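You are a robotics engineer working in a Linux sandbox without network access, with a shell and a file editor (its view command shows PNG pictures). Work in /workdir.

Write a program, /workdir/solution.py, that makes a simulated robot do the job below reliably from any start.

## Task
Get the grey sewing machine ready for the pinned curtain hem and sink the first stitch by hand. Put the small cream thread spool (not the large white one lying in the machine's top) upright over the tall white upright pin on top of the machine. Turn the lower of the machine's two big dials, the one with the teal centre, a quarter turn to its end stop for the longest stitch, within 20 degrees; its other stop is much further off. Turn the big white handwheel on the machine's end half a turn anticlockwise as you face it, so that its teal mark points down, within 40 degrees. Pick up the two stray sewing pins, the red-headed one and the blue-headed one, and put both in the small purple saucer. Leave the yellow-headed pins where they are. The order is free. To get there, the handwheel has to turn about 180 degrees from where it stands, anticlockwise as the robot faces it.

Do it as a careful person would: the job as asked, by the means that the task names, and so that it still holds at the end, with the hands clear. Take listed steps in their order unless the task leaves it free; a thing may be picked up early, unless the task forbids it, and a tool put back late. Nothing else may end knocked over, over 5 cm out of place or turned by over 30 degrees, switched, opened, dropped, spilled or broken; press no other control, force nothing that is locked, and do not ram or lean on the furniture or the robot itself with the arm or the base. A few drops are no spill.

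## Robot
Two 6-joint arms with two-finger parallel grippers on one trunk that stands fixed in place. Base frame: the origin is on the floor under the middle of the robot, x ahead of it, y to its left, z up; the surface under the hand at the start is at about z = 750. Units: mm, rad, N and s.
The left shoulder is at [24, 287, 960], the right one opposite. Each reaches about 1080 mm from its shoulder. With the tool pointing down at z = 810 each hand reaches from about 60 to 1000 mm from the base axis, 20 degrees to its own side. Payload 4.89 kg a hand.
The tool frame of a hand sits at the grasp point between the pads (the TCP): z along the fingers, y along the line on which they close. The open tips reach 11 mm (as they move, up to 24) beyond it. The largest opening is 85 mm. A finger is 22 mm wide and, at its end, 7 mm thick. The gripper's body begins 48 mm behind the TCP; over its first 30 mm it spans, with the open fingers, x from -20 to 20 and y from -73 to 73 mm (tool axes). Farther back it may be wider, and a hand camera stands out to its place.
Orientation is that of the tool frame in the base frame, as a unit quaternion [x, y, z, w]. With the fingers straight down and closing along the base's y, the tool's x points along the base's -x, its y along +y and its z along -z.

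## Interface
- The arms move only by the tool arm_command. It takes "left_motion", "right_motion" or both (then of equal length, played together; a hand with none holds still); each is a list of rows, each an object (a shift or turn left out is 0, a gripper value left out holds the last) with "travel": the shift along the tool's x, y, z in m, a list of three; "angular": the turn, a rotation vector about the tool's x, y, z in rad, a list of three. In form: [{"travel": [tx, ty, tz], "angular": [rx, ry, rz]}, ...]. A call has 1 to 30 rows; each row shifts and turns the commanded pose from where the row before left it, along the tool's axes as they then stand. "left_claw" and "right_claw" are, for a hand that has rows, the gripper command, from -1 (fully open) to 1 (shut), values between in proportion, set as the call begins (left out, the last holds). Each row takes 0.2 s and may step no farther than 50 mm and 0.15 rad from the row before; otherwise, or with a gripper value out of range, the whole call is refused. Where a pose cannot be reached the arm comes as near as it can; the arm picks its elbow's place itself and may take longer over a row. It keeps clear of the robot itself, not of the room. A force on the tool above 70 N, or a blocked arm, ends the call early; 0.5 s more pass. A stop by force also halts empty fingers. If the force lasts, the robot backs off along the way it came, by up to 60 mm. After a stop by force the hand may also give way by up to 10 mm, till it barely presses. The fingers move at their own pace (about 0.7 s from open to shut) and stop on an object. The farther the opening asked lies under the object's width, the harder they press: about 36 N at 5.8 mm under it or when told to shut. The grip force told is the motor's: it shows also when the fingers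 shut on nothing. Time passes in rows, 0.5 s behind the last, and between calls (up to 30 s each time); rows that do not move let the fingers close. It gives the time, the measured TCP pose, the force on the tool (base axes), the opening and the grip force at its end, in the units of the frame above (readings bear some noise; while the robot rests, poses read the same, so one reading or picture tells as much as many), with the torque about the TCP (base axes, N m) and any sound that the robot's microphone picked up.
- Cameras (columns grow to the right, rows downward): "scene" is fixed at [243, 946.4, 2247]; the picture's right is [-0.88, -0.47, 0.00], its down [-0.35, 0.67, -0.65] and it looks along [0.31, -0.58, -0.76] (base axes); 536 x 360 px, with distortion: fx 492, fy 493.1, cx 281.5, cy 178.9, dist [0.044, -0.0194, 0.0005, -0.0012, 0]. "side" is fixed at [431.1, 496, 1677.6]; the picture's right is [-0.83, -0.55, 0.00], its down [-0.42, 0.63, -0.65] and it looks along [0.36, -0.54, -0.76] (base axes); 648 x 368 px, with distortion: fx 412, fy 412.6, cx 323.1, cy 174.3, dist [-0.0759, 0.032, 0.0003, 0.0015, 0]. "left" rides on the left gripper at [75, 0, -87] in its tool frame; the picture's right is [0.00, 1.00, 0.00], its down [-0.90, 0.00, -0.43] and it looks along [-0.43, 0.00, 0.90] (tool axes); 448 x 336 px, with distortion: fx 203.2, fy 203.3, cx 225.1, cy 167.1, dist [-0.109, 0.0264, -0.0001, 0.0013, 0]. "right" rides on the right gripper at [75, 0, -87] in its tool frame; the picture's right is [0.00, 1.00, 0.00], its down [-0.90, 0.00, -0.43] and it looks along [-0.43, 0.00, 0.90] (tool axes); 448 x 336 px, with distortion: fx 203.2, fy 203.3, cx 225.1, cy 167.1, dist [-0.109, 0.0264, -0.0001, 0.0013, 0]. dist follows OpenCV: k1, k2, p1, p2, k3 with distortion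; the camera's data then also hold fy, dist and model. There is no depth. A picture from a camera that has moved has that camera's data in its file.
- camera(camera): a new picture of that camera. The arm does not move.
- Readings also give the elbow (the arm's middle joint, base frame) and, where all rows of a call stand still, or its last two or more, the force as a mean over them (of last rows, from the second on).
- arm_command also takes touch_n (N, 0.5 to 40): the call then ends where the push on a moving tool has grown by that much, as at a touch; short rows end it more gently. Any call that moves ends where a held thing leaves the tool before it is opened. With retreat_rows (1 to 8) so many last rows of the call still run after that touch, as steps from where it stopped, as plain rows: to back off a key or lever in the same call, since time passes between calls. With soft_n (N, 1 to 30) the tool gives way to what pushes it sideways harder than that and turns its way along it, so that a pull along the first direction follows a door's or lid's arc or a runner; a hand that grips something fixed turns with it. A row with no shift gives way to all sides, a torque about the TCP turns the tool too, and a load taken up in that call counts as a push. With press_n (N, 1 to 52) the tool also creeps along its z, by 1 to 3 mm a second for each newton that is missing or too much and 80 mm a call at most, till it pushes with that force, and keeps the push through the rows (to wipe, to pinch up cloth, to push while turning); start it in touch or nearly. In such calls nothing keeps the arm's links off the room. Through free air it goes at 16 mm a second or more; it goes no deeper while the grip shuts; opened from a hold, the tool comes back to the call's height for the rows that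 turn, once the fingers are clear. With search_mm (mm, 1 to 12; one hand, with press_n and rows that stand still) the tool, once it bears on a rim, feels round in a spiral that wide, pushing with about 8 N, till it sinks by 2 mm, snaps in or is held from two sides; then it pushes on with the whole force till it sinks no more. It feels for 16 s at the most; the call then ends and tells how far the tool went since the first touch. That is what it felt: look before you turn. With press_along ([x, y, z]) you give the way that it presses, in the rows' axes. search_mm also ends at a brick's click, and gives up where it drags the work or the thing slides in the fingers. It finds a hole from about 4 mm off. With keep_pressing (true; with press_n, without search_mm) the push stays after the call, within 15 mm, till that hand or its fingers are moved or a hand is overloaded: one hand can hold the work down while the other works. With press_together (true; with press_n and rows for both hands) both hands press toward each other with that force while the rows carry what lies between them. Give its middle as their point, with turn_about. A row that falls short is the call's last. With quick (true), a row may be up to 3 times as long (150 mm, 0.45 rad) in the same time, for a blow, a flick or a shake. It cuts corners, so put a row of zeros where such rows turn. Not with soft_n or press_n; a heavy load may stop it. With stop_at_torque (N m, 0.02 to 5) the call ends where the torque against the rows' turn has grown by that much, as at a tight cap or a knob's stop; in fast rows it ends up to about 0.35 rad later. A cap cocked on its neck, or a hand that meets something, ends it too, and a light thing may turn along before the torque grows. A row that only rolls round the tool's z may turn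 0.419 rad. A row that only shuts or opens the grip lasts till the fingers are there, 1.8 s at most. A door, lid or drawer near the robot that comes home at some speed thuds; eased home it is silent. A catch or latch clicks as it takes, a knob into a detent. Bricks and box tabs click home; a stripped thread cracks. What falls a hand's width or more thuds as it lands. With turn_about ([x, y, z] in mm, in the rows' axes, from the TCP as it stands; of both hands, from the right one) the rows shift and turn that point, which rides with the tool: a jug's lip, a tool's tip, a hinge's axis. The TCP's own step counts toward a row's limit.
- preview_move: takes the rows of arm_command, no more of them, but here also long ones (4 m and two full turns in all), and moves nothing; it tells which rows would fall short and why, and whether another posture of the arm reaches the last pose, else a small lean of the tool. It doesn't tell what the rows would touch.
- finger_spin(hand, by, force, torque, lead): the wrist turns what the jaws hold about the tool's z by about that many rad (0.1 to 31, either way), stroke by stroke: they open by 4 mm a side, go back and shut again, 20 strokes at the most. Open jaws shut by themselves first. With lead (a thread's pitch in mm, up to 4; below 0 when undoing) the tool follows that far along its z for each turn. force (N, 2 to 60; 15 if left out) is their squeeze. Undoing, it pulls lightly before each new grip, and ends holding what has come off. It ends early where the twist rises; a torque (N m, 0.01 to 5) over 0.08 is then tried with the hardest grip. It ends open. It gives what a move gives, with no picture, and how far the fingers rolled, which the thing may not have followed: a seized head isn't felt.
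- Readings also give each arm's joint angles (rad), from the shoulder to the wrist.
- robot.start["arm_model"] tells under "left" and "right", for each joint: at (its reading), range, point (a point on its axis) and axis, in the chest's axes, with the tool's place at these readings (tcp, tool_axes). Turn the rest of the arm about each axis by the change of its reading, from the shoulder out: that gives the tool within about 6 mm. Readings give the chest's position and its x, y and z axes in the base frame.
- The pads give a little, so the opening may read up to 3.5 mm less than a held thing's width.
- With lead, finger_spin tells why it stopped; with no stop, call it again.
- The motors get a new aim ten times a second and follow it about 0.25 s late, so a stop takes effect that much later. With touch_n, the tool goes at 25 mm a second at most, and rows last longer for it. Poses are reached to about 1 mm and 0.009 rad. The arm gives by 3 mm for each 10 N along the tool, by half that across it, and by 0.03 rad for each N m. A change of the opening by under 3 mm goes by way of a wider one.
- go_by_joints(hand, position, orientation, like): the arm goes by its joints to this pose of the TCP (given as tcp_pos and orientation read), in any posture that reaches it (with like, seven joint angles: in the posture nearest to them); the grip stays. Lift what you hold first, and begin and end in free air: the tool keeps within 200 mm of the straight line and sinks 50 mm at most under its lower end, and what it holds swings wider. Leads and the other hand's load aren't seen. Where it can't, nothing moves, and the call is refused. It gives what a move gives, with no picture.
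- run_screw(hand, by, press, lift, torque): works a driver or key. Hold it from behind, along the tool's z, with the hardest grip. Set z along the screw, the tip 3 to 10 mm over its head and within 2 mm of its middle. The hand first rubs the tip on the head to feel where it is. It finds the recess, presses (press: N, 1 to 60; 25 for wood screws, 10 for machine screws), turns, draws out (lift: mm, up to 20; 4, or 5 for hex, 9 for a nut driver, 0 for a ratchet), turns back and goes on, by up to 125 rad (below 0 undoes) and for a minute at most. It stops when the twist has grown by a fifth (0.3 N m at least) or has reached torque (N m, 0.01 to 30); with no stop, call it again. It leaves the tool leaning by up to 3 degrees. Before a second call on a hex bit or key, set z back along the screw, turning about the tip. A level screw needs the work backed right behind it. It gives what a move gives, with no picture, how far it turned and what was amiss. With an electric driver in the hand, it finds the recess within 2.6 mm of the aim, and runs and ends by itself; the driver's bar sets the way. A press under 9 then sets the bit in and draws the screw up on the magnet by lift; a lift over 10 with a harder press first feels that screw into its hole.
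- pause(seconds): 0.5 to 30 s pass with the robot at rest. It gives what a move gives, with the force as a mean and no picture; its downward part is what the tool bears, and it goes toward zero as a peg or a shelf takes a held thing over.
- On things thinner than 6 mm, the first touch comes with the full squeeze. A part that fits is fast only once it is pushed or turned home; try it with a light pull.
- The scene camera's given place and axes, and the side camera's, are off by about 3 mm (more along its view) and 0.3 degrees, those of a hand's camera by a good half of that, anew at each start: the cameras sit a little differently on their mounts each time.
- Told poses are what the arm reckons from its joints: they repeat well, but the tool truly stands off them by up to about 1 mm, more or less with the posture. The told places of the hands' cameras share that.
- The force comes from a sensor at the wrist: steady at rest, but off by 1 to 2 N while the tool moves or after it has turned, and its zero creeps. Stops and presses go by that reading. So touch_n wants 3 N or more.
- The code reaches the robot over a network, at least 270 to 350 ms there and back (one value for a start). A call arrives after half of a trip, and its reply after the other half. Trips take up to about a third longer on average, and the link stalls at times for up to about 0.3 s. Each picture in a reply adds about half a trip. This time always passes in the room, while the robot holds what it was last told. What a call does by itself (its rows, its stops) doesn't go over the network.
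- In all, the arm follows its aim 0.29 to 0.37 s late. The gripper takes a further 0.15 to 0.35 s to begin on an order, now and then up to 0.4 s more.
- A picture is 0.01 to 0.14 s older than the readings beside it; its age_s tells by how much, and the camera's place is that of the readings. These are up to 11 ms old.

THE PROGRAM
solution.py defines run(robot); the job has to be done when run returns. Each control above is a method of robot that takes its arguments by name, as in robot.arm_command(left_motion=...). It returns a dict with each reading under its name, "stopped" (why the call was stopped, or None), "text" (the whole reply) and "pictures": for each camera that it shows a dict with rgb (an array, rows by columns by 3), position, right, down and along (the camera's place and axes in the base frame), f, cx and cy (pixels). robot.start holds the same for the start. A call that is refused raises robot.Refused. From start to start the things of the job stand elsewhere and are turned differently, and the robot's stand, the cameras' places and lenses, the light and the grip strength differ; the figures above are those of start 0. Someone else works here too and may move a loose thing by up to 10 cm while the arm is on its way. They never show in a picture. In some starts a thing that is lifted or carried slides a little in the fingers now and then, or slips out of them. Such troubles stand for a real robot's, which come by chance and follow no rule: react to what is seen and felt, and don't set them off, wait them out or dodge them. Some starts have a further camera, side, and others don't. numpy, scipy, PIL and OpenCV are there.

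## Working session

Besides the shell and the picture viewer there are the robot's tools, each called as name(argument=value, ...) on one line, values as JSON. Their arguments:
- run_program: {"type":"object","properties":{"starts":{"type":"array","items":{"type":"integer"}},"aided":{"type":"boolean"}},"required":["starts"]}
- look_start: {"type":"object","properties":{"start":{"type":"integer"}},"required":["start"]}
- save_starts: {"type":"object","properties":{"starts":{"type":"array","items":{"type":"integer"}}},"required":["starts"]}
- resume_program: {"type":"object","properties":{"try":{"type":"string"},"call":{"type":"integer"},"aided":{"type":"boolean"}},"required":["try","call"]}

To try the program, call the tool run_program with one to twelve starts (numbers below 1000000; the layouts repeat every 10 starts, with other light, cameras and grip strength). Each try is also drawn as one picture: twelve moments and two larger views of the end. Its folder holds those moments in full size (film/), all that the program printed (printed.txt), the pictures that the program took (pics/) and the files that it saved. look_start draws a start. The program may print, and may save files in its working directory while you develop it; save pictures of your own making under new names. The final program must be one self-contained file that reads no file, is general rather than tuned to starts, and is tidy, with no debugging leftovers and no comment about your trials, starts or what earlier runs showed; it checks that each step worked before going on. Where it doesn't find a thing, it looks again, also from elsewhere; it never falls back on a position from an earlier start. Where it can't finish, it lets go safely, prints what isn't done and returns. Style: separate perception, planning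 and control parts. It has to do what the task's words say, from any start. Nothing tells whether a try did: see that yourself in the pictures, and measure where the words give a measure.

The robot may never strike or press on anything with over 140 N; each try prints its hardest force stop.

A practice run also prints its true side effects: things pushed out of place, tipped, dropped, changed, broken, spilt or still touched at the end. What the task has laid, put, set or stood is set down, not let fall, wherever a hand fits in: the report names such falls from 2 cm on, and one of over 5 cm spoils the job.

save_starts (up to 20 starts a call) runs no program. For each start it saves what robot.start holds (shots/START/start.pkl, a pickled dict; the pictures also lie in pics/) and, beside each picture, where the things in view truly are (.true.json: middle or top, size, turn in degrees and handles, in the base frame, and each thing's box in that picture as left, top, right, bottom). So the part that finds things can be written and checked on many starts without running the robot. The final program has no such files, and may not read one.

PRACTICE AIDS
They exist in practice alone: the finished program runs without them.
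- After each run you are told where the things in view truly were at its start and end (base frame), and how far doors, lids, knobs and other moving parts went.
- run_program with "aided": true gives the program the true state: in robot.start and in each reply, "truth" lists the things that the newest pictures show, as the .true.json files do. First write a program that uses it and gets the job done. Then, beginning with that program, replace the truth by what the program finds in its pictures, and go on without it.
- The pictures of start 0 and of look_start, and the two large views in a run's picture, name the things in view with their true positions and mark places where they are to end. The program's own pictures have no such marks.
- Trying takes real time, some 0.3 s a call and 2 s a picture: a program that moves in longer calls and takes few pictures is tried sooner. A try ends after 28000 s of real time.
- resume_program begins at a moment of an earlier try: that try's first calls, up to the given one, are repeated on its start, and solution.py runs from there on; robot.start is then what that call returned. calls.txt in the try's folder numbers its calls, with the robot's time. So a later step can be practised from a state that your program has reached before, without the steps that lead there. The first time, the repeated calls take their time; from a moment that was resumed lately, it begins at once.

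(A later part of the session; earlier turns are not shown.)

View /workdir/runs/029_start160/film.png

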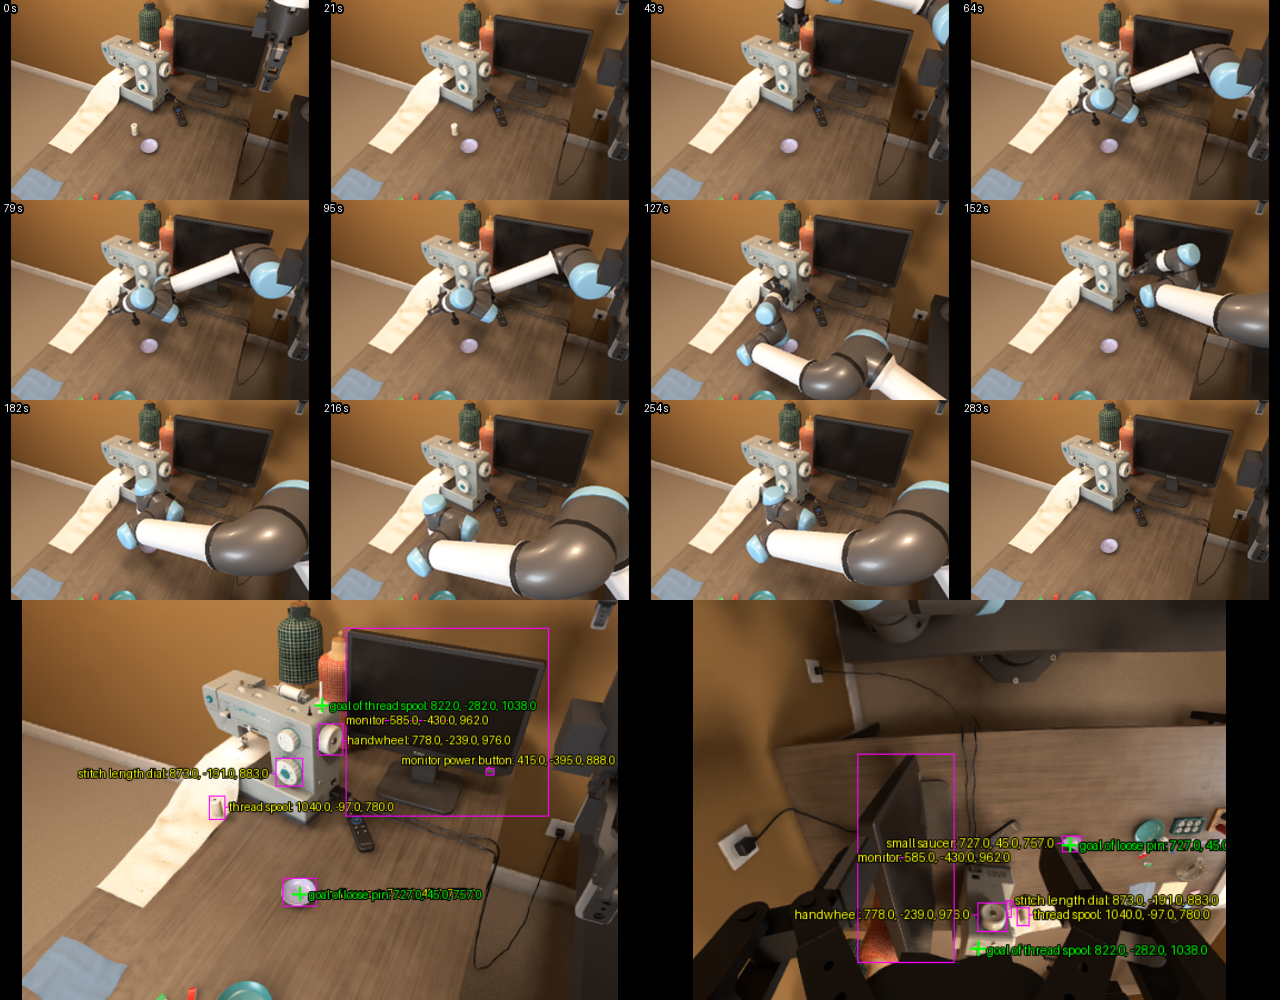

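```bash
cd /workdir && cat src/00_head.py src/25_plan.py
```

```text
"""Gets the sewing machine ready: spool on its pin, stitch length dial to its stop,
handwheel half a turn, and the two stray pins into the saucer.

The file has three parts: perception (pictures to places), planning (places to
arm postures and paths) and control (paths to robot calls, and the job's steps).
Lengths are in mm, angles in rad, and places in the base frame unless said otherwise.
"""
import itertools
import math
from collections import deque, namedtuple
from contextlib import suppress
from functools import partial

import cv2
import numpy as np
from scipy.ndimage import gaussian_filter1d
from scipy.spatial.distance import cdist
from scipy.spatial.transform import Rotation

X, Y, Z = np.eye(3)
DEG = math.pi / 180
HANDS = ("left", "right")
TABLE = 750.0
OPEN = 85.0
CAMERA_AT, CAMERA_PITCH = np.array([75.0, 0.0, -87.5]), 25.5 * DEG

# Sizes of the things. Places on the machine are (u, v, h): u runs from the handwheel's
# end toward the needle, v from the handwheel's axis toward the dials, h up from the table.
WHEEL_FACE, WHEEL_RADIUS = np.array([-27.0, 0.0, 226.0]), 34.0
DIAL_FACE, DIAL_RADIUS, DIAL_HUB_RADIUS = np.array([70.6, 73.5, 133.0]), 34.5, 14.5
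UPPER_DIAL_FACE, UPPER_DIAL_RADIUS = np.array([63.5, 74.5, 227.5]), 23.0
POST_SEAT, POST_TIP = np.array([36.9, -35.0, 288.0]), np.array([36.9, -35.0, 345.0])
POST_RADIUS, FELT_RADIUS = 3.0, 16.2
SPOOL_RADIUS, SPOOL_HEIGHT, BORE_RADIUS = 14.5, 56.0, 3.4
THREAD_RADIUS, THREAD_LENGTH = 13.2, 48.0
SAUCER_RADIUS, SAUCER_HEIGHT = 37.5, 14.0
PIN_LENGTH, PIN_HEAD_RADIUS = 39.0, 2.0
PIN_COLOURS = ("red", "blue")

Pose = namedtuple("Pose", "p R")
Spool = namedtuple("Spool", "centre axis")  # the axis points from its foot to its top
Pin = namedtuple("Pin", "head shaft")  # the shaft points from its head to its point
Saucer = namedtuple("Saucer", "foot")


def unit(v):
    return v / np.linalg.norm(v, axis=-1, keepdims=True)


def turn(axis, angle):
    """Rotation matrix about a unit axis; an array of angles gives a stack of them."""
    return Rotation.from_rotvec(np.multiply.outer(angle, axis)).as_matrix()


def heading(azimuth, dip=0.0):
    """Unit vector toward an azimuth, dipping below the horizontal."""
    return np.array([math.cos(azimuth) * math.cos(dip), math.sin(azimuth) * math.cos(dip), -math.sin(dip)])


def bearing(v):
    """The azimuth of a vector."""
    return math.atan2(v[1], v[0])


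def wrap(angle):
    return (angle + math.pi) % (2 * math.pi) - math.pi


def shifted(pose, by):
    return Pose(pose.p + by, pose.R)


def swung(pose, centre, axis, angle):
    """The pose after a turn about the axis through centre."""
    R = turn(axis, angle)
    return Pose(centre + R @ (pose.p - centre), R @ pose.R)


def in_hand(pose, thing):
    """A spool or pin, restated in the tool frame."""
    return type(thing)(pose.R.T @ (thing[0] - pose.p), pose.R.T @ thing[1])


def in_room(pose, thing):
    return type(thing)(pose.p + thing[0] @ pose.R.T, thing[1] @ pose.R.T)


def stands(spool):
    return abs(spool.axis[2]) > 0.7


class Machine:
    """Where the sewing machine stands."""

    def __init__(self, x, y, yaw, z=TABLE):
        self.origin, self.yaw = np.array([x, y, z]), yaw
        self.axes = turn(Z, yaw)
        self.u, self.v = self.axes[:, 0], self.axes[:, 1]

    def place(self, local):
        return self.origin + np.asarray(local, float) @ self.axes.T

    def local(self, points):
        return (points - self.origin) @ self.axes


# ---- Views, grips and places to set things down ----

def view_options(target, azimuth, dip, distance):
    """Camera poses on target, the cheaper the nearer to the wished one (angles in degrees)."""
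    steps = (0, -10, 10, -20, 20, -32, 32, -45, 45)
    return [Option(0.5 * abs(aside) + abs(lower) + 0.2 * back,
                   [viewing(target, (azimuth + aside) * DEG, (dip + lower) * DEG, distance + back)])
            for aside, lower, back in itertools.product(steps, steps, (0, 40, 90)) if 0 <= dip + lower <= 90]


def knob_grip(face, outward, tilt, clock, depth):
    """Grip across a knob's rim that reaches depth behind its face.

    The hand leans off the knob's axis by tilt, toward the clock angle (clockwise from the top).
    """
    z, y = -math.cos(tilt) * outward - math.sin(tilt) * Z, np.cross(outward, Z)
    tip = tip_reach(2 * DIAL_RADIUS)
    out = (tip - 4.5) * math.cos(tilt) + 6.5 * math.sin(tilt) + 4.5 - depth
    pose = Pose(face + out * outward + (tip - 9) * math.sin(tilt) * Z, np.column_stack([np.cross(y, z), y, z]))
    return swung(pose, face, -outward, clock)


def plan_strokes(room, face, outward, depth, angle):
    """How to turn a knob clockwise by angle in the fewest strokes: (tilt, first clock angle, stroke), or None."""
    clocks, plans = np.arange(-180, 181, 3) * DEG, []
    for tilt in np.array([0, 8, 15, 22, 30, 35, 40, 45, 52, 60]) * DEG:
        grips = [knob_grip(face, outward, tilt, clock, depth) for clock in clocks]
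        usable = [room.slack([grip, shifted(grip, 30 * outward)], 80.0) >= 0 for grip in grips]
        for good, run in itertools.groupby(zip(usable, clocks), key=lambda pair: pair[0]):
            run = [clock for _, clock in run]
            span = run[-1] - run[0]
            if good and span > 4 * DEG:
                strokes = math.ceil(abs(angle) / span)
                stroke, spare = angle / strokes, span - abs(angle) / strokes
                reserve = min(spare / 2, 15 * DEG)
                middle = np.clip(-stroke / 2, run[0] + abs(stroke) / 2 + reserve, run[-1] - abs(stroke) / 2 - reserve)
                plans.append((strokes + 0.5 * tilt - 15 * min(reserve, 5 * DEG), tilt, middle - stroke / 2, stroke))
    return min(plans)[1:] if plans else None


def search_spots(machine, near=None):
    """Places from which to look the table over: the likeliest first, or the nearest to where a thing went missing."""
    pattern = ((0, 260), (-30, 460), (-130, 340), (80, 390), (100, 200), (-160, 160), (90, 560), (-170, 0),
               (210, 260), (210, 460), (-280, 300), (-160, 560), (-290, 80), (-290, 500), (-40, 140))
    spots = [machine.place([u, v, 0]) for u, v in pattern]
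    if near is None:
        return spots
    return [np.append(near[:2], TABLE)] + sorted(spots, key=lambda spot: np.linalg.norm(spot - near))


def spots_around(saucer):
    """Places from above which the table shows under the saucer's rim."""
    return [saucer.foot + (SAUCER_RADIUS + 45) * heading(azimuth * DEG) for azimuth in range(0, 360, 60)]


def hidden_by(machine, eye, place):
    """Whether the machine stands before a place, so that what seems to lie there is a part of the machine."""
    sight = machine.local(np.linspace(eye, place, 60))
    return any(box_distance(sight, *Room.MACHINE[part]).min() < -3 for part in ("bed", "body"))


def cover(thing):
    """Balls (centre, radius) that cover a loose thing."""
    if isinstance(thing, Spool):
        return [(thing.centre + along * thing.axis, SPOOL_RADIUS + 4) for along in (-17, 0, 17)]
    if isinstance(thing, Saucer):
        return [(thing.foot + (SAUCER_RADIUS - 7) * heading(azimuth * DEG) + 8 * Z, 8) for azimuth in range(0, 360, 20)]
    return [(thing.head + along * thing.shaft, 5) for along in np.linspace(0, PIN_LENGTH, 6)]


def free_spots(machine, balls):
    """Places on the open table before the machine that are clear of loose things, the roomiest first."""
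    def space(spot):
        return min([np.linalg.norm(spot - centre) - radius for centre, radius in balls] + [90])

    spots = [machine.place([u, v, 0]) for u, v in grid([-130, -90, -170, -50], [270, 230, 310, 350, 390])]
    return sorted((spot for spot in spots if space(spot) > 40), key=space, reverse=True)


def untried(options, missed):
    """Those ways to a grip that differ clearly from the grips that have missed."""
    return [option for option in options
            if all(len(between(option.poses[1], grip, 20, 25 * DEG)) > 1 for grip in missed)]


def avoiding(options, clutter, width, most=math.inf):
    """Ways to a grip, the dearer the more the open fingers crowd the clutter; none that do so by over most."""
    def crowding(pose):
        return 6 - box_distance((clutter - pose.p) @ pose.R, -corner, corner).min(initial=6)

    corner = np.array([11, width / 2 + 8, tip_reach(width)])
    depths = [max(map(crowding, option.poses[1:])) for option in options]
    return [Option(option.cost + 8 * depth, option.poses) for option, depth in zip(options, depths) if depth <= most]


def end_views(spool):
    """Camera poses that look slantwise at either end of a lying spool."""
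    along = bearing(spool.axis) / DEG
    foot, top = spool_ends(spool)
    return view_options(foot, along, 40, 150) + view_options(top, along + 180, 40, 150)


def girth(held):
    """How wide a held spool is between the pads."""
    return SPOOL_HEIGHT if abs(held.axis[1]) > 0.7 else 2 * SPOOL_RADIUS


def spool_grip(spool, azimuth, tilt, short=0):
    """The way (above, on it, lifted) to take the spool with a leaning hand; stopping short takes its near part."""
    R = leaning(azimuth * DEG, tilt * DEG)
    p = spool.centre - (5 + 1.5 * short) * (spool.axis @ R[:, 2]) * spool.axis - (9 + short) * R[:, 2]
    p[2] = max(p[2], TABLE + 4 - tip_reach(2 * SPOOL_RADIUS) * R[2, 2] + 11 * abs(R[2, 0]))
    return [Pose(p - 70 * R[:, 2], R), Pose(p, R), Pose(p + 25 * Z - 25 * R[:, 2], R)]


def spool_holds(spool):
    """The holds that the spool offers, the best first: each as the spool in the tool frame and the ways to it.

    A standing spool is taken from any side. A lying one is taken across its thread or else
    by its two ends; where the hand has to come askew, the closing pads turn it straight.
    """
    if stands(spool):
        groups = [[Option(0.0, spool_grip(spool, azimuth, tilt, short)) for azimuth in range(-180, 180, 5)]
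                  for short, tilt in itertools.product((0, 10), (30, 35, 25, 20, 10, 45, 52, -45, -52))]
    else:
        along = bearing(spool.axis) / DEG
        groups = [[Option(0.3 * abs(skew) + short, spool_grip(spool, along + quarter + flip + skew, side * tilt, short))
                   for skew, short in itertools.product(skews, (0, 5, 10))]
                  for quarter, skews in ((0, (0, -10, 10, -20, 20, -30, 30)), (90, (0, -8, 8, -16, 16)))
                  for tilt, side, flip in itertools.product((5, 20, 35, 52, 45, 60), (1, -1), (0, 180))]
    return [(in_hand(options[0].poses[1], spool), options) for options in groups]


def suits_post(held):
    """Whether a hold leaves the spool's foot free and in the camera's sight."""
    return held.axis @ heading(math.pi, 60 * DEG) > math.cos(6 * DEG) and held.centre[2] < 20


def spool_settings(held, goal, rise):
    """Ways (near, above, down, withdrawn) to set the held spool down as goal, coming from rise above it."""
    aligned = Rotation.align_vectors([goal.axis], [held.axis])[0].as_matrix()
    options = []
    for R in turn(goal.axis, np.arange(0, 360, 5) * DEG) @ aligned:
        if R[2, 2] < -0.45:
            down = Pose(goal.centre - R @ held.centre, R)
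            above = shifted(down, rise * Z)
            near, withdrawn = shifted(above, -25 * R[:, 2]), shifted(down, -65 * R[:, 2])
            options.append(Option(30 * abs(R[2, 1]), [near, above, down, withdrawn]))
    return options


def resting_places(machine, balls):
    """Where the spool can wait for a better hold: upright on the free table, or lying with its top toward the arms."""
    spots = free_spots(machine, balls)[:3]
    return ([Spool(spot + SPOOL_HEIGHT / 2 * Z, Z) for spot in spots]
            + [Spool(spot + SPOOL_RADIUS * Z, heading(azimuth * DEG)) for azimuth in (150, 110, 250) for spot in spots])


def fingertips_on(spot, R, side):
    """The pose with axes R that sets the fingertips on the table at spot: their middle (side 0) or a corner."""
    return Pose(np.append(spot[:2], TABLE) - R @ [11 * side, 0, tip_reach(10.0)], R)


def pin_grips(pin):
    """Ways (above, on the table) to pinch a pin's head between the very fingertips.

    The head goes a little way in from the pad's low corner. The pads have to meet
    it before they meet the shaft, or they ride up over the pin.
    """
    pinches = [(abs(tilt), tilt, np.sign(tilt), min(7.0, 1.5 / math.tan(2 * abs(tilt) * DEG)))
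               for tilt in range(-40, 41, 5) if tilt]
    pinches += [(cost, 0, side, inset) for cost, inset in ((0, 7.0), (8, 2.0)) for side in (1, -1)]
    options = []
    for (cost, tilt, side, inset), flip, skew in itertools.product(pinches, (0, 180), range(-40, 41, 10)):
        R = leaning(bearing(pin.shaft) + (flip + skew) * DEG, tilt * DEG)
        shaft_on_pad = inset if side * pin.shaft @ R[:, 0] > 0 else min(22 - inset, 1.5 / max(abs(R[2, 0]), 0.01))
        if shaft_on_pad * math.tan(abs(skew) * DEG) < PIN_HEAD_RADIUS:
            grip = fingertips_on(pin.head + side * inset * unit(R[:, 0] * (X + Y)), R, side)
            options.append(Option(cost + 0.25 * abs(skew) + flip / 60, [shifted(grip, -36 * R[:, 2]), grip]))
    return options


def pin_slides(pin, clutter):
    """Ways (above, on it, slid, lifted) to draw a pin away from the clutter, with the shut fingertips on its shaft."""
    line = pin.head + np.outer([0, 0.5, 1], PIN_LENGTH * pin.shaft)
    away = 22 * max(SHAFT_WAYS[::10], key=lambda way: sum(cdist(line + far * way, clutter).min() for far in (7, 22)))
    options = []
    for back, azimuth, tilt in itertools.product((18, 26, 33), range(-180, 180, 15), (0, 10, 20, 30)):
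        on_it = fingertips_on(pin.head + back * pin.shaft, leaning(azimuth * DEG, tilt * DEG), np.sign(tilt))
        options.append(Option(0.3 * back + 2 * tilt, [shifted(on_it, by) for by in (36 * Z, 0, away, away + 36 * Z)]))
    return options


def pin_releases(held, saucer, others):
    """Ways (above, low in the saucer) to let a held pin go on the saucer's floor, beside the pins that lie there."""
    options, along = [], np.linspace(0, PIN_LENGTH, 14)[:, None]
    lowest = np.array([[11, 0, tip_reach(10.0)], [-11, 0, tip_reach(10.0)], held.head + PIN_LENGTH * held.shaft])
    for azimuth, tilt in itertools.product(range(-180, 180, 15), range(-50, 51, 5)):
        R = leaning(azimuth * DEG, tilt * DEG)
        for aside in (-4.5, 4.5):
            p = saucer.foot + R @ (aside * Y - held.head - 13 * held.shaft)
            p[2] = TABLE + 11.5 - (lowest @ R.T)[:, 2].min()
            line = p + (held.head + along * held.shaft) @ R.T
            apart = min([cdist(line[:, :2], (other.head + along * other.shaft)[:, :2]).min() for other in others] + [7])
            cost = line[:, 2].mean() - TABLE + 0.1 * abs(tilt) - 0.5 * apart
            options.append(Option(cost, [Pose(p - 26 * R[:, 2], R), Pose(p, R)]))
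    return options
```

```bash
cd /workdir && cat src/20_kin.py; sed -n 1,62p src/40_job.py
```

```text
# ======================================================================================
# Planning
# ======================================================================================

DOWN = np.diag([-1.0, 1.0, -1.0])
PARKED = np.array([-0.05, -0.45, 1.45, 1.0, 1.57, 0.0])
CLOSE_SIDES = ((0, 63), (0, 90), (-45, 60), (45, 60))  # from where to look at a loose thing: degrees aside and down

Option = namedtuple("Option", "cost poses")


# ---- The arms and the room they move in ----

def tip_reach(width):
    """How far the fingertips stand beyond the TCP; they swing on 57.5 mm links."""
    return math.sqrt(57.5 ** 2 - (width / 2 - 5.5) ** 2) - 33.0


def leaning(azimuth, tilt):
    """Tool axes, tilted from straight down toward an azimuth, with the camera behind."""
    return turn(Z, azimuth) @ turn(Y, -tilt) @ DOWN


def viewing(target, azimuth, dip, distance):
    """The pose from which the hand's camera looks at target."""
    R = leaning(azimuth, math.pi / 2 - dip - CAMERA_PITCH)
    return Pose(target - distance * heading(azimuth, dip) - R @ CAMERA_AT, R)


def between(a, b, step=15.0, twist=0.06):
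    """Poses along the straight way from a to b, without a."""
    spin = Rotation.from_matrix(a.R.T @ b.R).as_rotvec()
    n = max(1, math.ceil(np.linalg.norm(b.p - a.p) / step), math.ceil(np.linalg.norm(spin) / twist))
    parts = np.arange(1, n + 1) / n
    turns = Rotation.from_rotvec(np.outer(parts, spin)).as_matrix()
    return [Pose(a.p + t * (b.p - a.p), a.R @ R) for t, R in zip(parts, turns)]


def hand_balls(width):
    """Balls (x, y, z, radius in the tool frame) that cover the hand; the fingers' come first."""
    tip, half = tip_reach(width), width / 2
    finger = [(6.5, half + 3.5, tip - 4.5, 4.5), (-6.5, half + 3.5, tip - 4.5, 4.5), (0, half + 5, tip - 16, 10),
              (0, half + 7, tip - 31, 12), (0, half + 14, tip - 50, 19),
              (0, 0.4 * half + 38, -58, 21), (0, 40, -80, 21)]
    body = [(0, 0, -85, 36), (0, 0, -112, 43), (0, 0, -145, 44), (0, 0, -180, 44), (0, 0, -215, 44), (0, 0, -255, 44),
            (-42, 0, -102, 28), (55, 0, -113, 20), (81, 10, -100, 23), (81, -10, -100, 23)]
    return np.array([(x, side * y, z, r) for x, y, z, r in finger for side in (1, -1)] + body, float)


class Arm:
    """Kinematics of one arm, elbow up. The left arm is reckoned as the mirror image of the right."""
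    UPPER, FORE, SIDE, WRIST, HAND = 425.0, 392.0, 134.0, 100.0, 242.0

    def __init__(self, hand, start):
        model = start["arm_model"][hand]
        self.mirror = np.array([1.0, -1.0 if hand == "left" else 1.0, 1.0])
        self.base = np.add(start["chest position"], model["point"][0])
        self.low, self.high = (np.delete(model["range"], 2, axis=0) + [0.12, -0.12]).T
        self.low[2], self.high[2] = 0.13, 2.6
        self.low[4], self.high[4] = 0.35, 2.65

    def joints(self, poses):
        """Joint angles for each pose; NaN where it is out of reach."""
        p = (np.array([pose.p for pose in poses]) - self.base) * self.mirror
        R = np.array([pose.R for pose in poses]) * np.outer(self.mirror, self.mirror)
        wrist = p - self.HAND * R[:, :, 2]
        radius = np.hypot(wrist[:, 0], wrist[:, 1])
        with np.errstate(invalid="ignore"):
            pan = np.arctan2(wrist[:, 1], wrist[:, 0]) - np.arcsin(np.minimum(self.SIDE / radius, 1))
            R = turn(Z, -pan) @ R
            swing = np.arccos(np.clip(R[:, 1, 2], -1, 1))
            pitch = np.arctan2(-R[:, 0, 2], -R[:, 2, 2])
            out = np.sqrt(radius ** 2 - self.SIDE ** 2) - self.WRIST * np.cos(pitch)
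            up = wrist[:, 2] + self.WRIST * np.sin(pitch)
            elbow = np.arccos((out ** 2 + up ** 2 - self.UPPER ** 2 - self.FORE ** 2) / (2 * self.UPPER * self.FORE))
        lift = np.arctan2(out, up) - np.arctan2(self.FORE * np.sin(elbow), self.UPPER + self.FORE * np.cos(elbow))
        rest = (turn(Y, pitch) @ turn(X, math.pi / 2 - swing) @ DOWN).transpose(0, 2, 1) @ R
        q = np.column_stack([pan, lift, elbow, lift + elbow - pitch, swing, np.arctan2(rest[:, 1, 0], rest[:, 0, 0])])
        q[~np.all((q >= self.low) & (q <= self.high), axis=1)] = np.nan
        return q

    def _chain(self, q):
        """Elbow, wrist joint, wrist centre and the arm plane's normal (mirrored, from the base), and the tool axes."""
        pan = turn(Z, q[:, 0])
        pitch = pan @ turn(Y, q[:, 1] + q[:, 2] - q[:, 3])
        elbow = self.UPPER * (pan @ turn(Y, q[:, 1]))[:, :, 2]
        knuckle = elbow + self.FORE * (pan @ turn(Y, q[:, 1] + q[:, 2]))[:, :, 2]
        wrist = knuckle + self.SIDE * pan[:, :, 1] + self.WRIST * pitch[:, :, 0]
        return elbow, knuckle, wrist, pan[:, :, 1], pitch @ turn(X, math.pi / 2 - q[:, 4]) @ DOWN @ turn(Z, q[:, 5])

    def poses(self, q):
        _, _, wrist, _, R = self._chain(np.atleast_2d(q))
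        p = self.base + (wrist + self.HAND * R[:, :, 2]) * self.mirror
        return [Pose(*pose) for pose in zip(p, R * np.outer(self.mirror, self.mirror))]

    def balls(self, q, width):
        """Centres (posture by ball by 3) and radii of balls that cover the hand, then the arm's links."""
        elbow, knuckle, wrist, side, R = self._chain(np.atleast_2d(q))
        hand = hand_balls(width)
        centres = [(wrist + self.HAND * R[:, :, 2])[:, None] + np.einsum("nij,kj->nki", R, hand[:, :3])]
        radii = [hand[:, 3]]
        for a, b, radius, count in ((knuckle + 134 * side, wrist, 46, 4),
                                    (knuckle - 28 * side, knuckle + 95 * side, 50, 4),
                                    (elbow + 7 * side, knuckle + 7 * side, 42, 14),
                                    (elbow + 20 * side, elbow + 150 * side, 62, 4),
                                    (138 * side, elbow + 138 * side, 55, 9)):
            centres.append(a[:, None] + np.linspace(0, 1, count)[:, None] * (b - a)[:, None])
            radii.append(np.full(count, radius))
        return self.base + np.concatenate(centres, axis=1) * self.mirror, np.concatenate(radii)

    def strain(self, q):
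        """A cost for postures with a joint near its limit or a far-turned wrist."""
        to_limit = np.minimum(q - self.low, self.high - q).min(axis=-1)
        return 50 * np.maximum(0, 0.15 - to_limit) + np.abs(q[..., 5]) + np.abs(q[..., 4] - math.pi / 2)


def box_distance(points, low, high):
    outside = np.maximum(np.asarray(low) - points, points - np.asarray(high))
    return np.linalg.norm(np.maximum(outside, 0), axis=-1) + np.minimum(outside.max(axis=-1), 0)


class Room:
    """What one arm has to keep clear of: table, machine, the things behind it, loose things and the other arm."""
    MACHINE = {"bed": ((0, -62, 0), (328, 93, 85)), "body": ((0, -62, 0), (332, 54, 286)),
               "wheel": ((-28, -34, 192), (0, 34, 260)), "dial": ((36, 54, 98), (105, 81, 168)),
               "upper dial": ((36, 54, 202), (89, 74, 254)), "winder": ((5, -5, 286), (95, 28, 307)),
               "large spool": ((75, -58, 286), (285, 28, 307)), "post": ((33, -39, 286), (41, -31, 346)),
               "plug": ((-110, -60, 0), (0, -10, 50)), "hem": ((185, 54, 0), (380, 170, 85)),
               "levers": ((180, 54, 200), (330, 72, 270))}
    SPOOL_ON_POST = {"post": ((22, -50, 286), (52, -20, 346))}
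    # The monitor and the dress forms stand in a row behind the machine, square to the table.
    BACKDROP_TURN = 10.3 * DEG
    BACKDROP = (((-432, -290, 0), (20, -150, 427)), ((-325, -290, 0), (-90, -95, 25)),
                ((20, -600, 0), (400, -190, 480)))
    FINGERS, HAND = 14, 24

    def __init__(self, arm, machine, other_balls, loose=(), spool_placed=False, touching=None):
        self.arm, self.machine, self.other = arm, machine, other_balls
        self.loose = list(loose)
        self.boxes = {**self.MACHINE, **(self.SPOOL_ON_POST if spool_placed else {})}
        self.boxes.pop(touching, None)

    def gaps(self, q, width):
        """Free space around each ball of the arm, posture by ball."""
        centres, radii = self.arm.balls(q, width)
        gap = centres[..., 2] - TABLE
        gap[:, self.FINGERS:] -= 20
        if self.machine is not None:
            local = self.machine.local(centres)
            square = local @ turn(Z, self.BACKDROP_TURN)
            for points, boxes in ((local, self.boxes.values()), (square, self.BACKDROP)):
                for low, high in boxes:
                    gap = np.minimum(gap, box_distance(points, low, high))
        for centre, radius in self.loose:
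            gap = np.minimum(gap, np.linalg.norm(centres - centre, axis=-1) - radius)
        others, other_radii = self.other
        apart = cdist(centres.reshape(-1, 3), others[0]) - other_radii - 25
        gap = np.minimum(gap, apart.min(axis=1).reshape(gap.shape))
        camera, forearm = slice(self.HAND - 2, self.HAND), slice(self.HAND + 4, self.HAND + 22)
        own = np.linalg.norm(centres[:, camera, None] - centres[:, None, forearm], axis=-1) - radii[forearm]
        gap[:, camera] = np.minimum(gap[:, camera], own.min(axis=2))
        return gap - radii

    def slack(self, poses, width, finger_gap=2.0):
        """By how much a run of poses keeps more than the needed distance; -inf if the arm can't follow it."""
        q = self.arm.joints(poses)
        if np.isnan(q).any() or np.abs(np.diff(q, axis=0)).max(initial=0) > 1.2:
            return -math.inf
        gap = self.gaps(q, width).min(axis=0)
        fingers, hand, links = np.split(gap, [self.FINGERS, self.HAND])
        return min(fingers.min() - finger_gap, hand.min() - 8, links.min() - 20)

    def choose(self, options, width, finger_gap=2.0):
        """The cheapest Option that the arm can follow, or None; tight spots and strained postures cost extra."""
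        if not options:
            return None
        q = self.arm.joints([pose for option in options for pose in option.poses]).reshape(len(options), -1, 6)
        costs = np.array([option.cost for option in options]) + self.arm.strain(q).max(axis=1)
        best = None
        for index in np.argsort(costs):
            if np.isnan(costs[index]) or (best is not None and costs[index] >= best.cost):
                break
            slack = self.slack(options[index].poses, width, finger_gap)
            cost = costs[index] + 0.5 * max(0.0, 12 - slack)
            if slack >= 0 and (best is None or cost < best.cost):
                best = Option(cost, options[index].poses)
        return best

    def route(self, start, goal, width, margin):
        """A list of postures whose straight joins keep clear of the room, or None."""
        ends = self.gaps(np.array([start, goal]), width)

        def free(a, b):
            q = np.linspace(a, b, 2 + int(np.abs(b - a).max() / 0.03))
            need = np.full((len(q), ends.shape[1]), margin)
            for end, gap in zip((start, goal), ends):
                need = np.minimum(need, gap - 3 + 40 * np.abs(q - end)[:, :3].max(axis=1, keepdims=True))
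            return bool(np.all(self.gaps(q, width) >= need))

        if free(start, goal):
            return [start, goal]
        random = np.random.default_rng(0)

        def near(centre, spread):
            q = centre + spread * (random.normal(size=6) * [0.6, 0.6, 0.8, 0.8, 0.6, 0] - [0, 0.8, 0, 0, 0, 0])
            return np.clip(q, self.arm.low, self.arm.high)

        exits, entries = [start], [goal]
        for spread in np.linspace(0.1, 0.7, 150):
            part = random.uniform(0, 0.5)
            a, b = near(start + part * (goal - start), spread), near(goal + part * (start - goal), spread)
            if free(start, a):
                exits.append(a)
                for entry in [goal] + entries[:0:-1][:4]:
                    if free(a, entry):
                        return [start, a, entry, goal]
            if free(b, goal):
                entries.append(b)
                for way_out in [start] + exits[:0:-1][:4]:
                    if free(way_out, b):
                        return [start, way_out, b, goal]
        return None


# ---- The job's steps ----

class Step:
    """One part of the job. Its attempt() does what is still to do and checks the result, or raises Trouble."""
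    goal, tries = "", 5

    def __init__(self, bench):
        self.bench, self.body = bench, bench.body
        self.missed = deque(maxlen=3)  # the latest grips that have come to nothing

    def put_down(self):
        self.body.set_down()

    def carry_out(self):
        """Attempts the step until it is done, each time with empty hands. Returns the last trouble if it never is."""
        trouble, tries = None, self.tries
        while tries > 0:
            try:
                return self.attempt()
            except Trouble as error:
                trouble, tries = error, tries - error.weight
                print(f"Working on {self.goal}: {trouble}")
            for free_hand in (self.put_down, self.body.set_down):
                if self.body.held:
                    with suppress(Trouble):
                        free_hand()
        return trouble


class SpoolStep(Step):
    """Stands the spool over the post on the machine's top."""
    goal, tries = "the spool on its pin", 20

    def __init__(self, bench):
        super().__init__(bench)
        self.handled = False

    def attempt(self):
        bench = self.bench
        if bench.spool_placed and self.seated():
            return
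        self.fetch()
        bench.spool_placed = True
        self.thread_on()
        if not (spool_on_post(self.body.look(), bench.machine) or self.seated()):
            raise Trouble("the spool is not on the pin")

    def seated(self):
        """Looks at the post from the side."""
        bench = self.bench
        bench.spool_placed = spool_on_post(bench.see_machine((POST_SEAT + POST_TIP) / 2, -40, 20, 220), bench.machine)
        return bench.spool_placed

    def fetch(self):
        """Gets the spool into a hold that suits the post, setting it down on the way where it offers none."""
        for _ in range(5):
            self.bench.use("right")
            if self.take(self.tell_ends(self.bench.seek("spool"))):
                return
            self.put_down()
        raise Trouble("the spool offers no hold that suits the pin")
```

```bash
cd /workdir && cat src/30_ctl.py; cat dev/drop.py dev/only.py; ls shots | head -3; ls shots/0
```

```text
# ======================================================================================
# Control
# ======================================================================================

class Trouble(Exception):
    """A step could not go on as planned."""
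    weight = 1  # how many of a step's tries it uses up


class OutOfReach(Trouble):
    """No arm can get there."""
    weight = 3


class Missing(Trouble):
    """A search of the whole table didn't show the thing."""
    weight = 10


class Body:
    """Moves the arm that is at work, works its gripper and takes pictures."""

    def __init__(self, robot):
        self.robot, self.reading, self.hand = robot, robot.start, "right"
        self.arms = {hand: Arm(hand, robot.start) for hand in HANDS}
        self.mounts = {hand: [] for hand in HANDS}
        self.held = None  # the loose thing in the working hand, in its tool frame
        self.lost_at = None  # about where a thing last went missing

    def pose(self, hand=None):
        hand = hand or self.hand
        return Pose(np.array(self.reading[hand + "_tcp_pos"], float),
                    Rotation.from_quat(self.reading[hand + "_orientation"]).as_matrix())

    def joints(self, hand=None):
        return np.delete(self.reading[(hand or self.hand) + "_joint angles"], 2)

    def width(self, hand=None):
        return float(np.clip(self.reading[(hand or self.hand) + "_width"], 0, OPEN))

    def view(self, camera, picture):
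        """The picture as a View; one that shows the open gripper also tells where its camera truly sits."""
        if camera not in HANDS:
            return View(picture)
        pose, mounts = self.pose(camera), self.mounts[camera]
        mount = find_mount(picture, pose) if len(mounts) < 3 and self.width(camera) > OPEN - 1 else None
        if mount is not None:
            mounts.append(mount)
        fingers = [(pose.p + pose.R @ ball[:3], ball[3]) for ball in hand_balls(self.width(camera))[:Room.FINGERS]]
        return View(picture, pose.p + pose.R @ np.median(mounts, axis=0) if mounts else None, fingers)

    def look(self, camera=None):
        camera = camera or self.hand
        return self.view(camera, self.robot.camera(camera=camera)["pictures"][camera])

    def follow(self, poses, width=None, **options):
        """Plays one row for each pose. Returns why the motion ended early, or None."""
        if width is not None:
            options[self.hand + "_claw"] = float(np.clip(1 - 2 * width / OPEN, -1, 1))
        for first in range(0, len(poses), 30):
            way = [self.pose()] + poses[first:first + 30]
            rows = [{"travel": (a.R.T @ (b.p - a.p) / 1000).tolist(),
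                     "angular": Rotation.from_matrix(a.R.T @ b.R).as_rotvec().tolist()} for a, b in zip(way, way[1:])]
            try:
                self.reading = self.robot.arm_command(**{self.hand + "_motion": rows}, **options)
            except self.robot.Refused as refusal:
                raise Trouble(f"a move was refused ({refusal})") from refusal
            if self.held and self.width() < 0.4:
                self.held, self.lost_at = None, way[len(way) // 2].p if not self.reading["stopped"] else self.pose().p
                raise Trouble("it slipped from the fingers")
            if self.reading["stopped"]:
                return self.reading["stopped"]
        return None

    def move(self, poses, width=None):
        """Follows poses through what should be free air."""
        stopped = self.follow(poses, width)
        if stopped or np.linalg.norm(self.pose().p - poses[-1].p) > 20:
            raise Trouble(stopped or "the arm fell short of its aim")

    def line(self, goal, speed=100.0, width=None):
        """Moves straight to goal at about speed mm/s."""
        self.move(between(self.pose(), goal, 0.2 * speed, 0.1), width)

    def feel(self, goal, force, speed=25.0):
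        """Moves straight toward goal. Returns whether a touch of that force ended the move."""
        return bool(self.follow(between(self.pose(), goal, 0.2 * speed, 0.1), touch_n=force))

    def press_down(self, force, **options):
        pose = self.pose()
        self.follow([pose] * 3, press_n=force, press_along=(pose.R.T @ -Z).tolist(), **options)

    def grip(self, width):
        """Opens or shuts the fingers. Returns the opening that they come to."""
        self.follow([self.pose()], width)
        return self.width()

    def let_go(self, width, away):
        self.held = None
        self.grip(width)
        self.line(away)

    def set_down(self):
        """Lowers what is held onto whatever is under the hand, and lets go."""
        start = self.pose()
        self.feel(shifted(start, (TABLE - start.p[2]) * Z), 3)
        self.let_go(self.width() + 16, start)

    def along(self, route, width=None, speed=170.0):
        """Moves through a list of postures."""
        arm, poses = self.arms[self.hand], []
        for a, b in zip(route, route[1:]):
            fine = arm.poses(np.linspace(a, b, 21))
            shift = max(np.linalg.norm(g.p - f.p) for f, g in zip(fine, fine[1:]))
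            spin = max(Rotation.from_matrix(f.R.T @ g.R).magnitude() for f, g in zip(fine, fine[1:]))
            count = math.ceil(max(20 * shift / (0.2 * speed), 20 * spin / 0.125, np.abs(b - a).max() / 0.14, 1))
            poses += arm.poses(np.linspace(a, b, count + 1))[1:]
        self.move(poses, width)


class Bench:
    """Keeps what is known of the work place, takes the arms around it and looks for things on it."""

    def __init__(self, body):
        self.body, self.machine = body, None
        self.seen = {}  # the loose things on the table, as last seen
        self.clutter = np.empty((0, 3))  # what stands about the thing that was last inspected
        self.doubted = {}  # where things didn't show just before a grip
        self.spool_placed = False

    def room(self, hand, touching=None):
        """The room as it is for that hand once it is at work; touching names the thing that it may meet."""
        other = HANDS[hand == "left"]
        posture = self.body.joints(other) if hand == self.body.hand else PARKED
        return Room(self.body.arms[hand], self.machine, self.body.arms[other].balls(posture, OPEN),
                    self.loose_balls(touching), self.spool_placed, touching)

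    def loose_balls(self, without=None):
        return [ball for name, thing in self.seen.items() if name != without for ball in cover(thing)]

    def use(self, hand):
        """Puts that hand to work; the other waits parked."""
        if hand != self.body.hand:
            self.park()
            self.body.hand = hand

    def park(self):
        self.go_posture(PARKED, OPEN)

    def go_posture(self, posture, width=None):
        """Takes the working arm to a posture by a clear way."""
        body = self.body
        margin = 15 if isinstance(body.held, Pin) else 28
        route = self.room(body.hand).route(body.joints(), posture, max(body.width(), width or 0), margin)
        if route is None:
            raise OutOfReach("there is no clear way for the arm")
        body.along(route, width)

    def go(self, pose, width=None):
        self.go_posture(self.body.arms[self.body.hand].joints([pose])[0], width)

    def choose(self, options, width, finger_gap=2.0, touching=None):
        """The poses of the best option. With nothing held, the other hand takes over where only it can follow one."""
        for hand in sorted(HANDS, key=lambda hand: hand != self.body.hand)[:1 if self.body.held else 2]:
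            option = self.room(hand, touching).choose(options, width, finger_gap)
            if option:
                self.use(hand)
                return option.poses
        raise OutOfReach("it is out of reach")

    def see(self, options):
        """A picture from the best of some camera poses."""
        pose, = self.choose(options, OPEN, 20)
        self.go(pose, None if self.body.held else OPEN)
        return self.body.look()

    def see_machine(self, part, azimuth, dip, distance):
        """A picture of a place on the machine, toward an azimuth counted from the machine's (degrees)."""
        return self.see(view_options(self.machine.place(part), self.machine.yaw / DEG + azimuth, dip, distance))

    def see_table(self, spot, aside, dip, distance):
        """A picture of a spot on the table, toward an azimuth counted from the line from the shoulder (degrees)."""
        toward = bearing(spot - self.body.arms[self.body.hand].base) / DEG
        return self.see(view_options(spot, toward + aside, dip, distance))

    def first_views(self):
        """The fixed cameras' first pictures, then new ones with the arms out of the way, then ones from a hand."""
        pictures = self.body.robot.start["pictures"]
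        views = {camera: self.body.view(camera, picture) for camera, picture in pictures.items()}
        fixed = [camera for camera in views if camera not in HANDS]
        yield from (views[camera] for camera in fixed)
        self.use("left")
        self.park()
        yield from (self.body.look(camera) for camera in fixed)
        for y in (-200, 200):
            yield self.see_table(np.array([750, y, TABLE + 100]), 0, 45, 600)

    def locate_machine(self):
        """Finds the machine roughly from afar, then exactly from a corner that shows handwheel, dials and post."""
        for view in self.first_views():
            rough = find_machine(view, (750, 0), 600)
            if rough:
                self.machine = rough
                self.use("left")
                for azimuth, dip in ((-35, 25), (-50, 32)):
                    with suppress(OutOfReach):
                        corner = self.see_machine([40, 30, 190], azimuth, dip, 330)
                        exact = find_machine(corner, rough.place(DIAL_FACE), 60)
                        if exact:
                            self.machine = exact
                            return
        raise Trouble("the sewing machine was not found")

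    def survey(self):
        """Finds the machine and takes a first look at the table before it."""
        self.locate_machine()
        for spot in search_spots(self.machine)[:2]:
            with suppress(OutOfReach):
                self.scan(spot)

    def scan(self, spot, dip=75, distance=240):
        """Looks down on the table about spot and notes the loose things there."""
        view = self.see_table(spot, 0, dip, distance)
        for name, finder in FINDERS.items():
            thing = None if name == "spool" and self.spool_placed else finder(view, spot, 220)
            if thing and not hidden_by(self.machine, view.eye, thing[0]):
                self.seen[name] = thing

    def sight(self, name, view):
        """Updates a thing's place from a picture. Returns how far it has moved, or inf if it doesn't show."""
        place = self.seen[name][0]
        thing = FINDERS[name](view, place, 30) or FINDERS[name](view, place, 140)
        if not thing:
            return math.inf
        self.seen[name] = thing
        return np.linalg.norm(thing[0] - place)

    def inspect(self, name):
        """Looks closely at where a thing was last seen, at need from several sides, and follows it if it has moved.

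        Returns whether it is there; if not, it is forgotten.
        """
        for aside, dip in CLOSE_SIDES:
            for _ in range(3):
                view = self.see_table(self.seen[name][0], aside, dip, 190 if name == "spool" else 165)
                moved = self.sight(name, view)
                if moved <= 45:
                    self.clutter = find_clutter(view, self.seen[name][0], cover(self.seen[name]))
                    return True
                if moved == math.inf:
                    break
        self.body.lost_at = self.seen.pop(name)[0]
        return False

    def last_look(self, name, leeway):
        """From just above a thing: how far it lies from where it was seen.

        It can be hard to make out from here, so one that was doubted before and has lain still since counts as there.
        """
        thing, doubted = self.seen[name], self.doubted.pop(name, math.inf)
        if self.sight(name, self.body.look()) > leeway:
            if np.linalg.norm(doubted - thing[0]) > leeway:
                self.doubted[name] = thing[0]
                raise Trouble(f"the {name} is not seen where it was")
            self.seen[name] = thing
        return self.seen[name][0] - thing[0]

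    def seek(self, name):
        """Returns a thing as seen from close by; searches the table if it isn't where it was last seen."""
        with suppress(OutOfReach):
            if name in self.seen and self.inspect(name):
                return self.seen[name]
        looks = [partial(self.scan, spot) for spot in search_spots(self.machine, self.body.lost_at)]
        if "saucer" in self.seen:
            looks += [partial(self.scan, spot, 90, 170) for spot in spots_around(self.seen["saucer"])]
        for look in looks:
            with suppress(OutOfReach):
                look()
                if name in self.seen and self.inspect(name):
                    return self.seen[name]
        raise Missing(f"the {name} is nowhere to be seen")
# practice only: lets the spool go during its first carry, then runs the spool step alone
_move=Body.move; _st={'n':0}
def move(self,poses,width=None):
    if isinstance(self.held,Spool) and len(poses)>8 and _st['n']==0:
        _st['n']=1; rng=np.random.default_rng(int(self.robot.start['left_tcp_pos'][0]*10))
        k=1+int(rng.uniform(0,.6)*len(poses)); _move(self,poses[:k]); log('DROP',self.pose().p)
        self.held=None; self.lost_at=self.pose().p; self.follow(poses[k:k+5],45); raise Trouble('dropped on purpose')
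    return _move(self,poses,width)
Body.move=move

for _c in(DialStep,WheelStep,PinsStep): _c.carry_out=lambda s:'skipped in practice'
0
1
10
pics
start.pkl
```

```bash
cd /workdir && cat dev/spy.py; cat dev/resume.py; ls runs/029_start160/pics | head -40 | tr '\n' ' '; sed -n 10,45p runs/029_start160/calls.txt | tr '\n' ';'
```

```text
# ---- development logger (not part of the final program)
import pickle as _pk, sys as _sys, traceback as _tb
LOG=open('log.txt','w',buffering=1)
def log(*a): LOG.write(' '.join(map(str,a))+'\n')
def _r(x):
    if isinstance(x,Machine): return 'M(%.1f %.1f %.1f %.3f)'%(*x.origin,x.yaw)
    if isinstance(x,tuple): return [_r(a) for a in x]
    if isinstance(x,(np.ndarray,float)): return np.round(x,2).tolist()
    return x
def _chain():
    f=_sys._getframe(2); n=[]
    while f and f.f_code.co_name not in('run','carry_out'): n.append(f.f_code.co_name); f=f.f_back
    return '.'.join(a.strip('<>') for a in n[::-1] if a not in('look','attempt','follow','move','along','go_posture','g','see_table','see_machine','camera'))
class Spy:
    def __init__(s,robot): s.r=robot; s.start=robot.start; s.Refused=robot.Refused; s.n=0; s.last={a:b for a,b in robot.start.items() if a!='pictures'}; s.truth=robot.start.get('truth')
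    def camera(s,camera):
        r=s.r.camera(camera=camera); s.n+=1; s.truth=r.get('truth')
        _pk.dump({'pic':r['pictures'][camera],'truth':r.get('truth'),'last':s.last},open(f'v{s.n:03d}_{camera}.pkl','wb'))
        log('#',_chain(),s.n,[(t['name'][-5:],t.get('centre'),t.get('yaw'),t.get('tilt')) for t in r.get('truth') or [] if t['name'] in('small saucer','thread spool')] or '')
        return r
    def __getattr__(s,name):
        def f(**k):
            r=getattr(s.r,name)(**k); s.n+=1; s.last={a:b for a,b in r.items() if a!='pictures'}
            h='right' if 'right_motion' in k or k.get('hand')=='right' else 'left'
            extra=[l for l in r['text'].split('\n') if not l.startswith(('left','right','chest','clock','stopped'))]
            log(s.n,r.get('clock'),_chain(),h[0].upper(),len(k.get(h+'_motion',[])),{a.replace(h+'_',''):(round(b,2) if isinstance(b,float) else b) for a,b in k.items() if 'motion' not in a and a!='press_along'} or '',r.get(h+'_tcp_pos'),'F',r.get(h+'_force'),'T',r.get(h+'_torque'),'w',r.get(h+'_width'),r.get(h+'_gripper_force'),('STOP '+r['stopped'].split(';')[0][15:]) if r['stopped'] else '',[e for e in extra if e] or '')
            return r
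        return f
def _wrap(name,fn):
    def g(*a,**k):
        x=fn(*a,**k); log('    ',name,a[0] if isinstance(a[0],str) else '',_r(x)); return x
    return g
for _n in 'find_mount find_machine refit_machine read_dial read_wheel find_held_spool spool_on_post find_pin_in_saucer plan_strokes right_way_round'.split(): globals()[_n]=_wrap(_n,globals()[_n])
for _n in FINDERS: FINDERS[_n]=_wrap(_n,FINDERS[_n])
_print=print
def print(*a): _print(*a); log('PRINT',*a)
_run=run
def run(robot):
    try: _run(Spy(robot))
    except Exception: log('CRASH',_tb.format_exc()); raise

# practice only: fills in what a resumed start lacks
_run2=run
def run(robot):
    log('KEYS',list(robot.start),list(robot.start.get('pictures',{})))
    robot.start.setdefault('arm_model',{'left': {'point': [[60.0, 420.0, 0.0], [-6.0, 298.8, 0.0], [-6.0, 298.8, 0.0], [35.9, 425.2, 424.3], [348.9, 254.7, 587.5], [288.1, 143.2, 587.5], [376.0, 95.3, 487.6]], 'range': [[-2.96706, 2.96706], [-1.65806, 1.95477], [0.0, 0.0], [0.03491, 2.86234], [-1.15192, 4.76475], [-2.96706, 2.96706], [-3.05433, 3.05433]]}, 'right': {'point': [[60.0, -420.0, 0.0], [23.5, -286.9, 0.0], [23.5, -286.9, 0.0], [-69.8, -448.3, 403.8], [265.3, -356.4, 585.2], [231.7, -234.0, 585.2], [328.1, -207.4, 485.3]], 'range': [[-2.96706, 2.96706], [-1.65806, 1.95477], [0.0, 0.0], [0.03491, 2.86234], [-1.15192, 4.76475], [-2.96706, 2.96706], [-3.05433, 3.05433]]}})
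    if 'scene' not in robot.start.get('pictures',{}): robot.start['pictures']=robot.camera(camera='scene')['pictures']
    _run2(robot)
000_left.json 000_left.png 000_right.json 000_right.png 000_scene.json 000_scene.png 000_side.json 000_side.png 004_left.json 004_left.png 006_left.json 006_left.png 009_left.json 009_left.png 014_right.json 014_right.png 016_right.json 016_right.png 024_right.json 024_right.png 027_right.json 027_right.png 029_right.json 029_right.png 032_right.json 032_right.png 035_right.json 035_right.png 036_right.json 036_right.png 038_right.json 038_right.png 040_right.json 040_right.png 042_right.json 042_right.png 044_right.json 044_right.png 047_right.json 047_right.png 10 27.5 s camera;11 30.1 s arm_command;12 30.4 s camera;13 34.6 s arm_command;14 36.8 s arm_command;15 38.6 s arm_command;16 43.2 s arm_command;17 45.0 s arm_command;18 45.4 s camera;19 48.8 s arm_command;20 49.1 s camera;21 53.7 s arm_command;22 54.1 s camera;23 58.6 s arm_command;24 59.0 s camera;25 63.5 s arm_command;26 63.9 s camera;27 64.4 s camera;28 68.5 s arm_command;29 68.8 s camera;30 69.4 s camera;31 73.6 s arm_command;32 74.0 s camera;33 74.7 s camera;34 79.1 s arm_command;35 79.4 s camera;36 79.9 s camera;37 84.3 s arm_command;38 84.6 s camera;39 85.2 s camera;40 89.7 s arm_command;41 90.0 s camera;42 90.5 s camera;43 94.8 s arm_command;44 95.2 s camera;45 96.2 s camera;
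```

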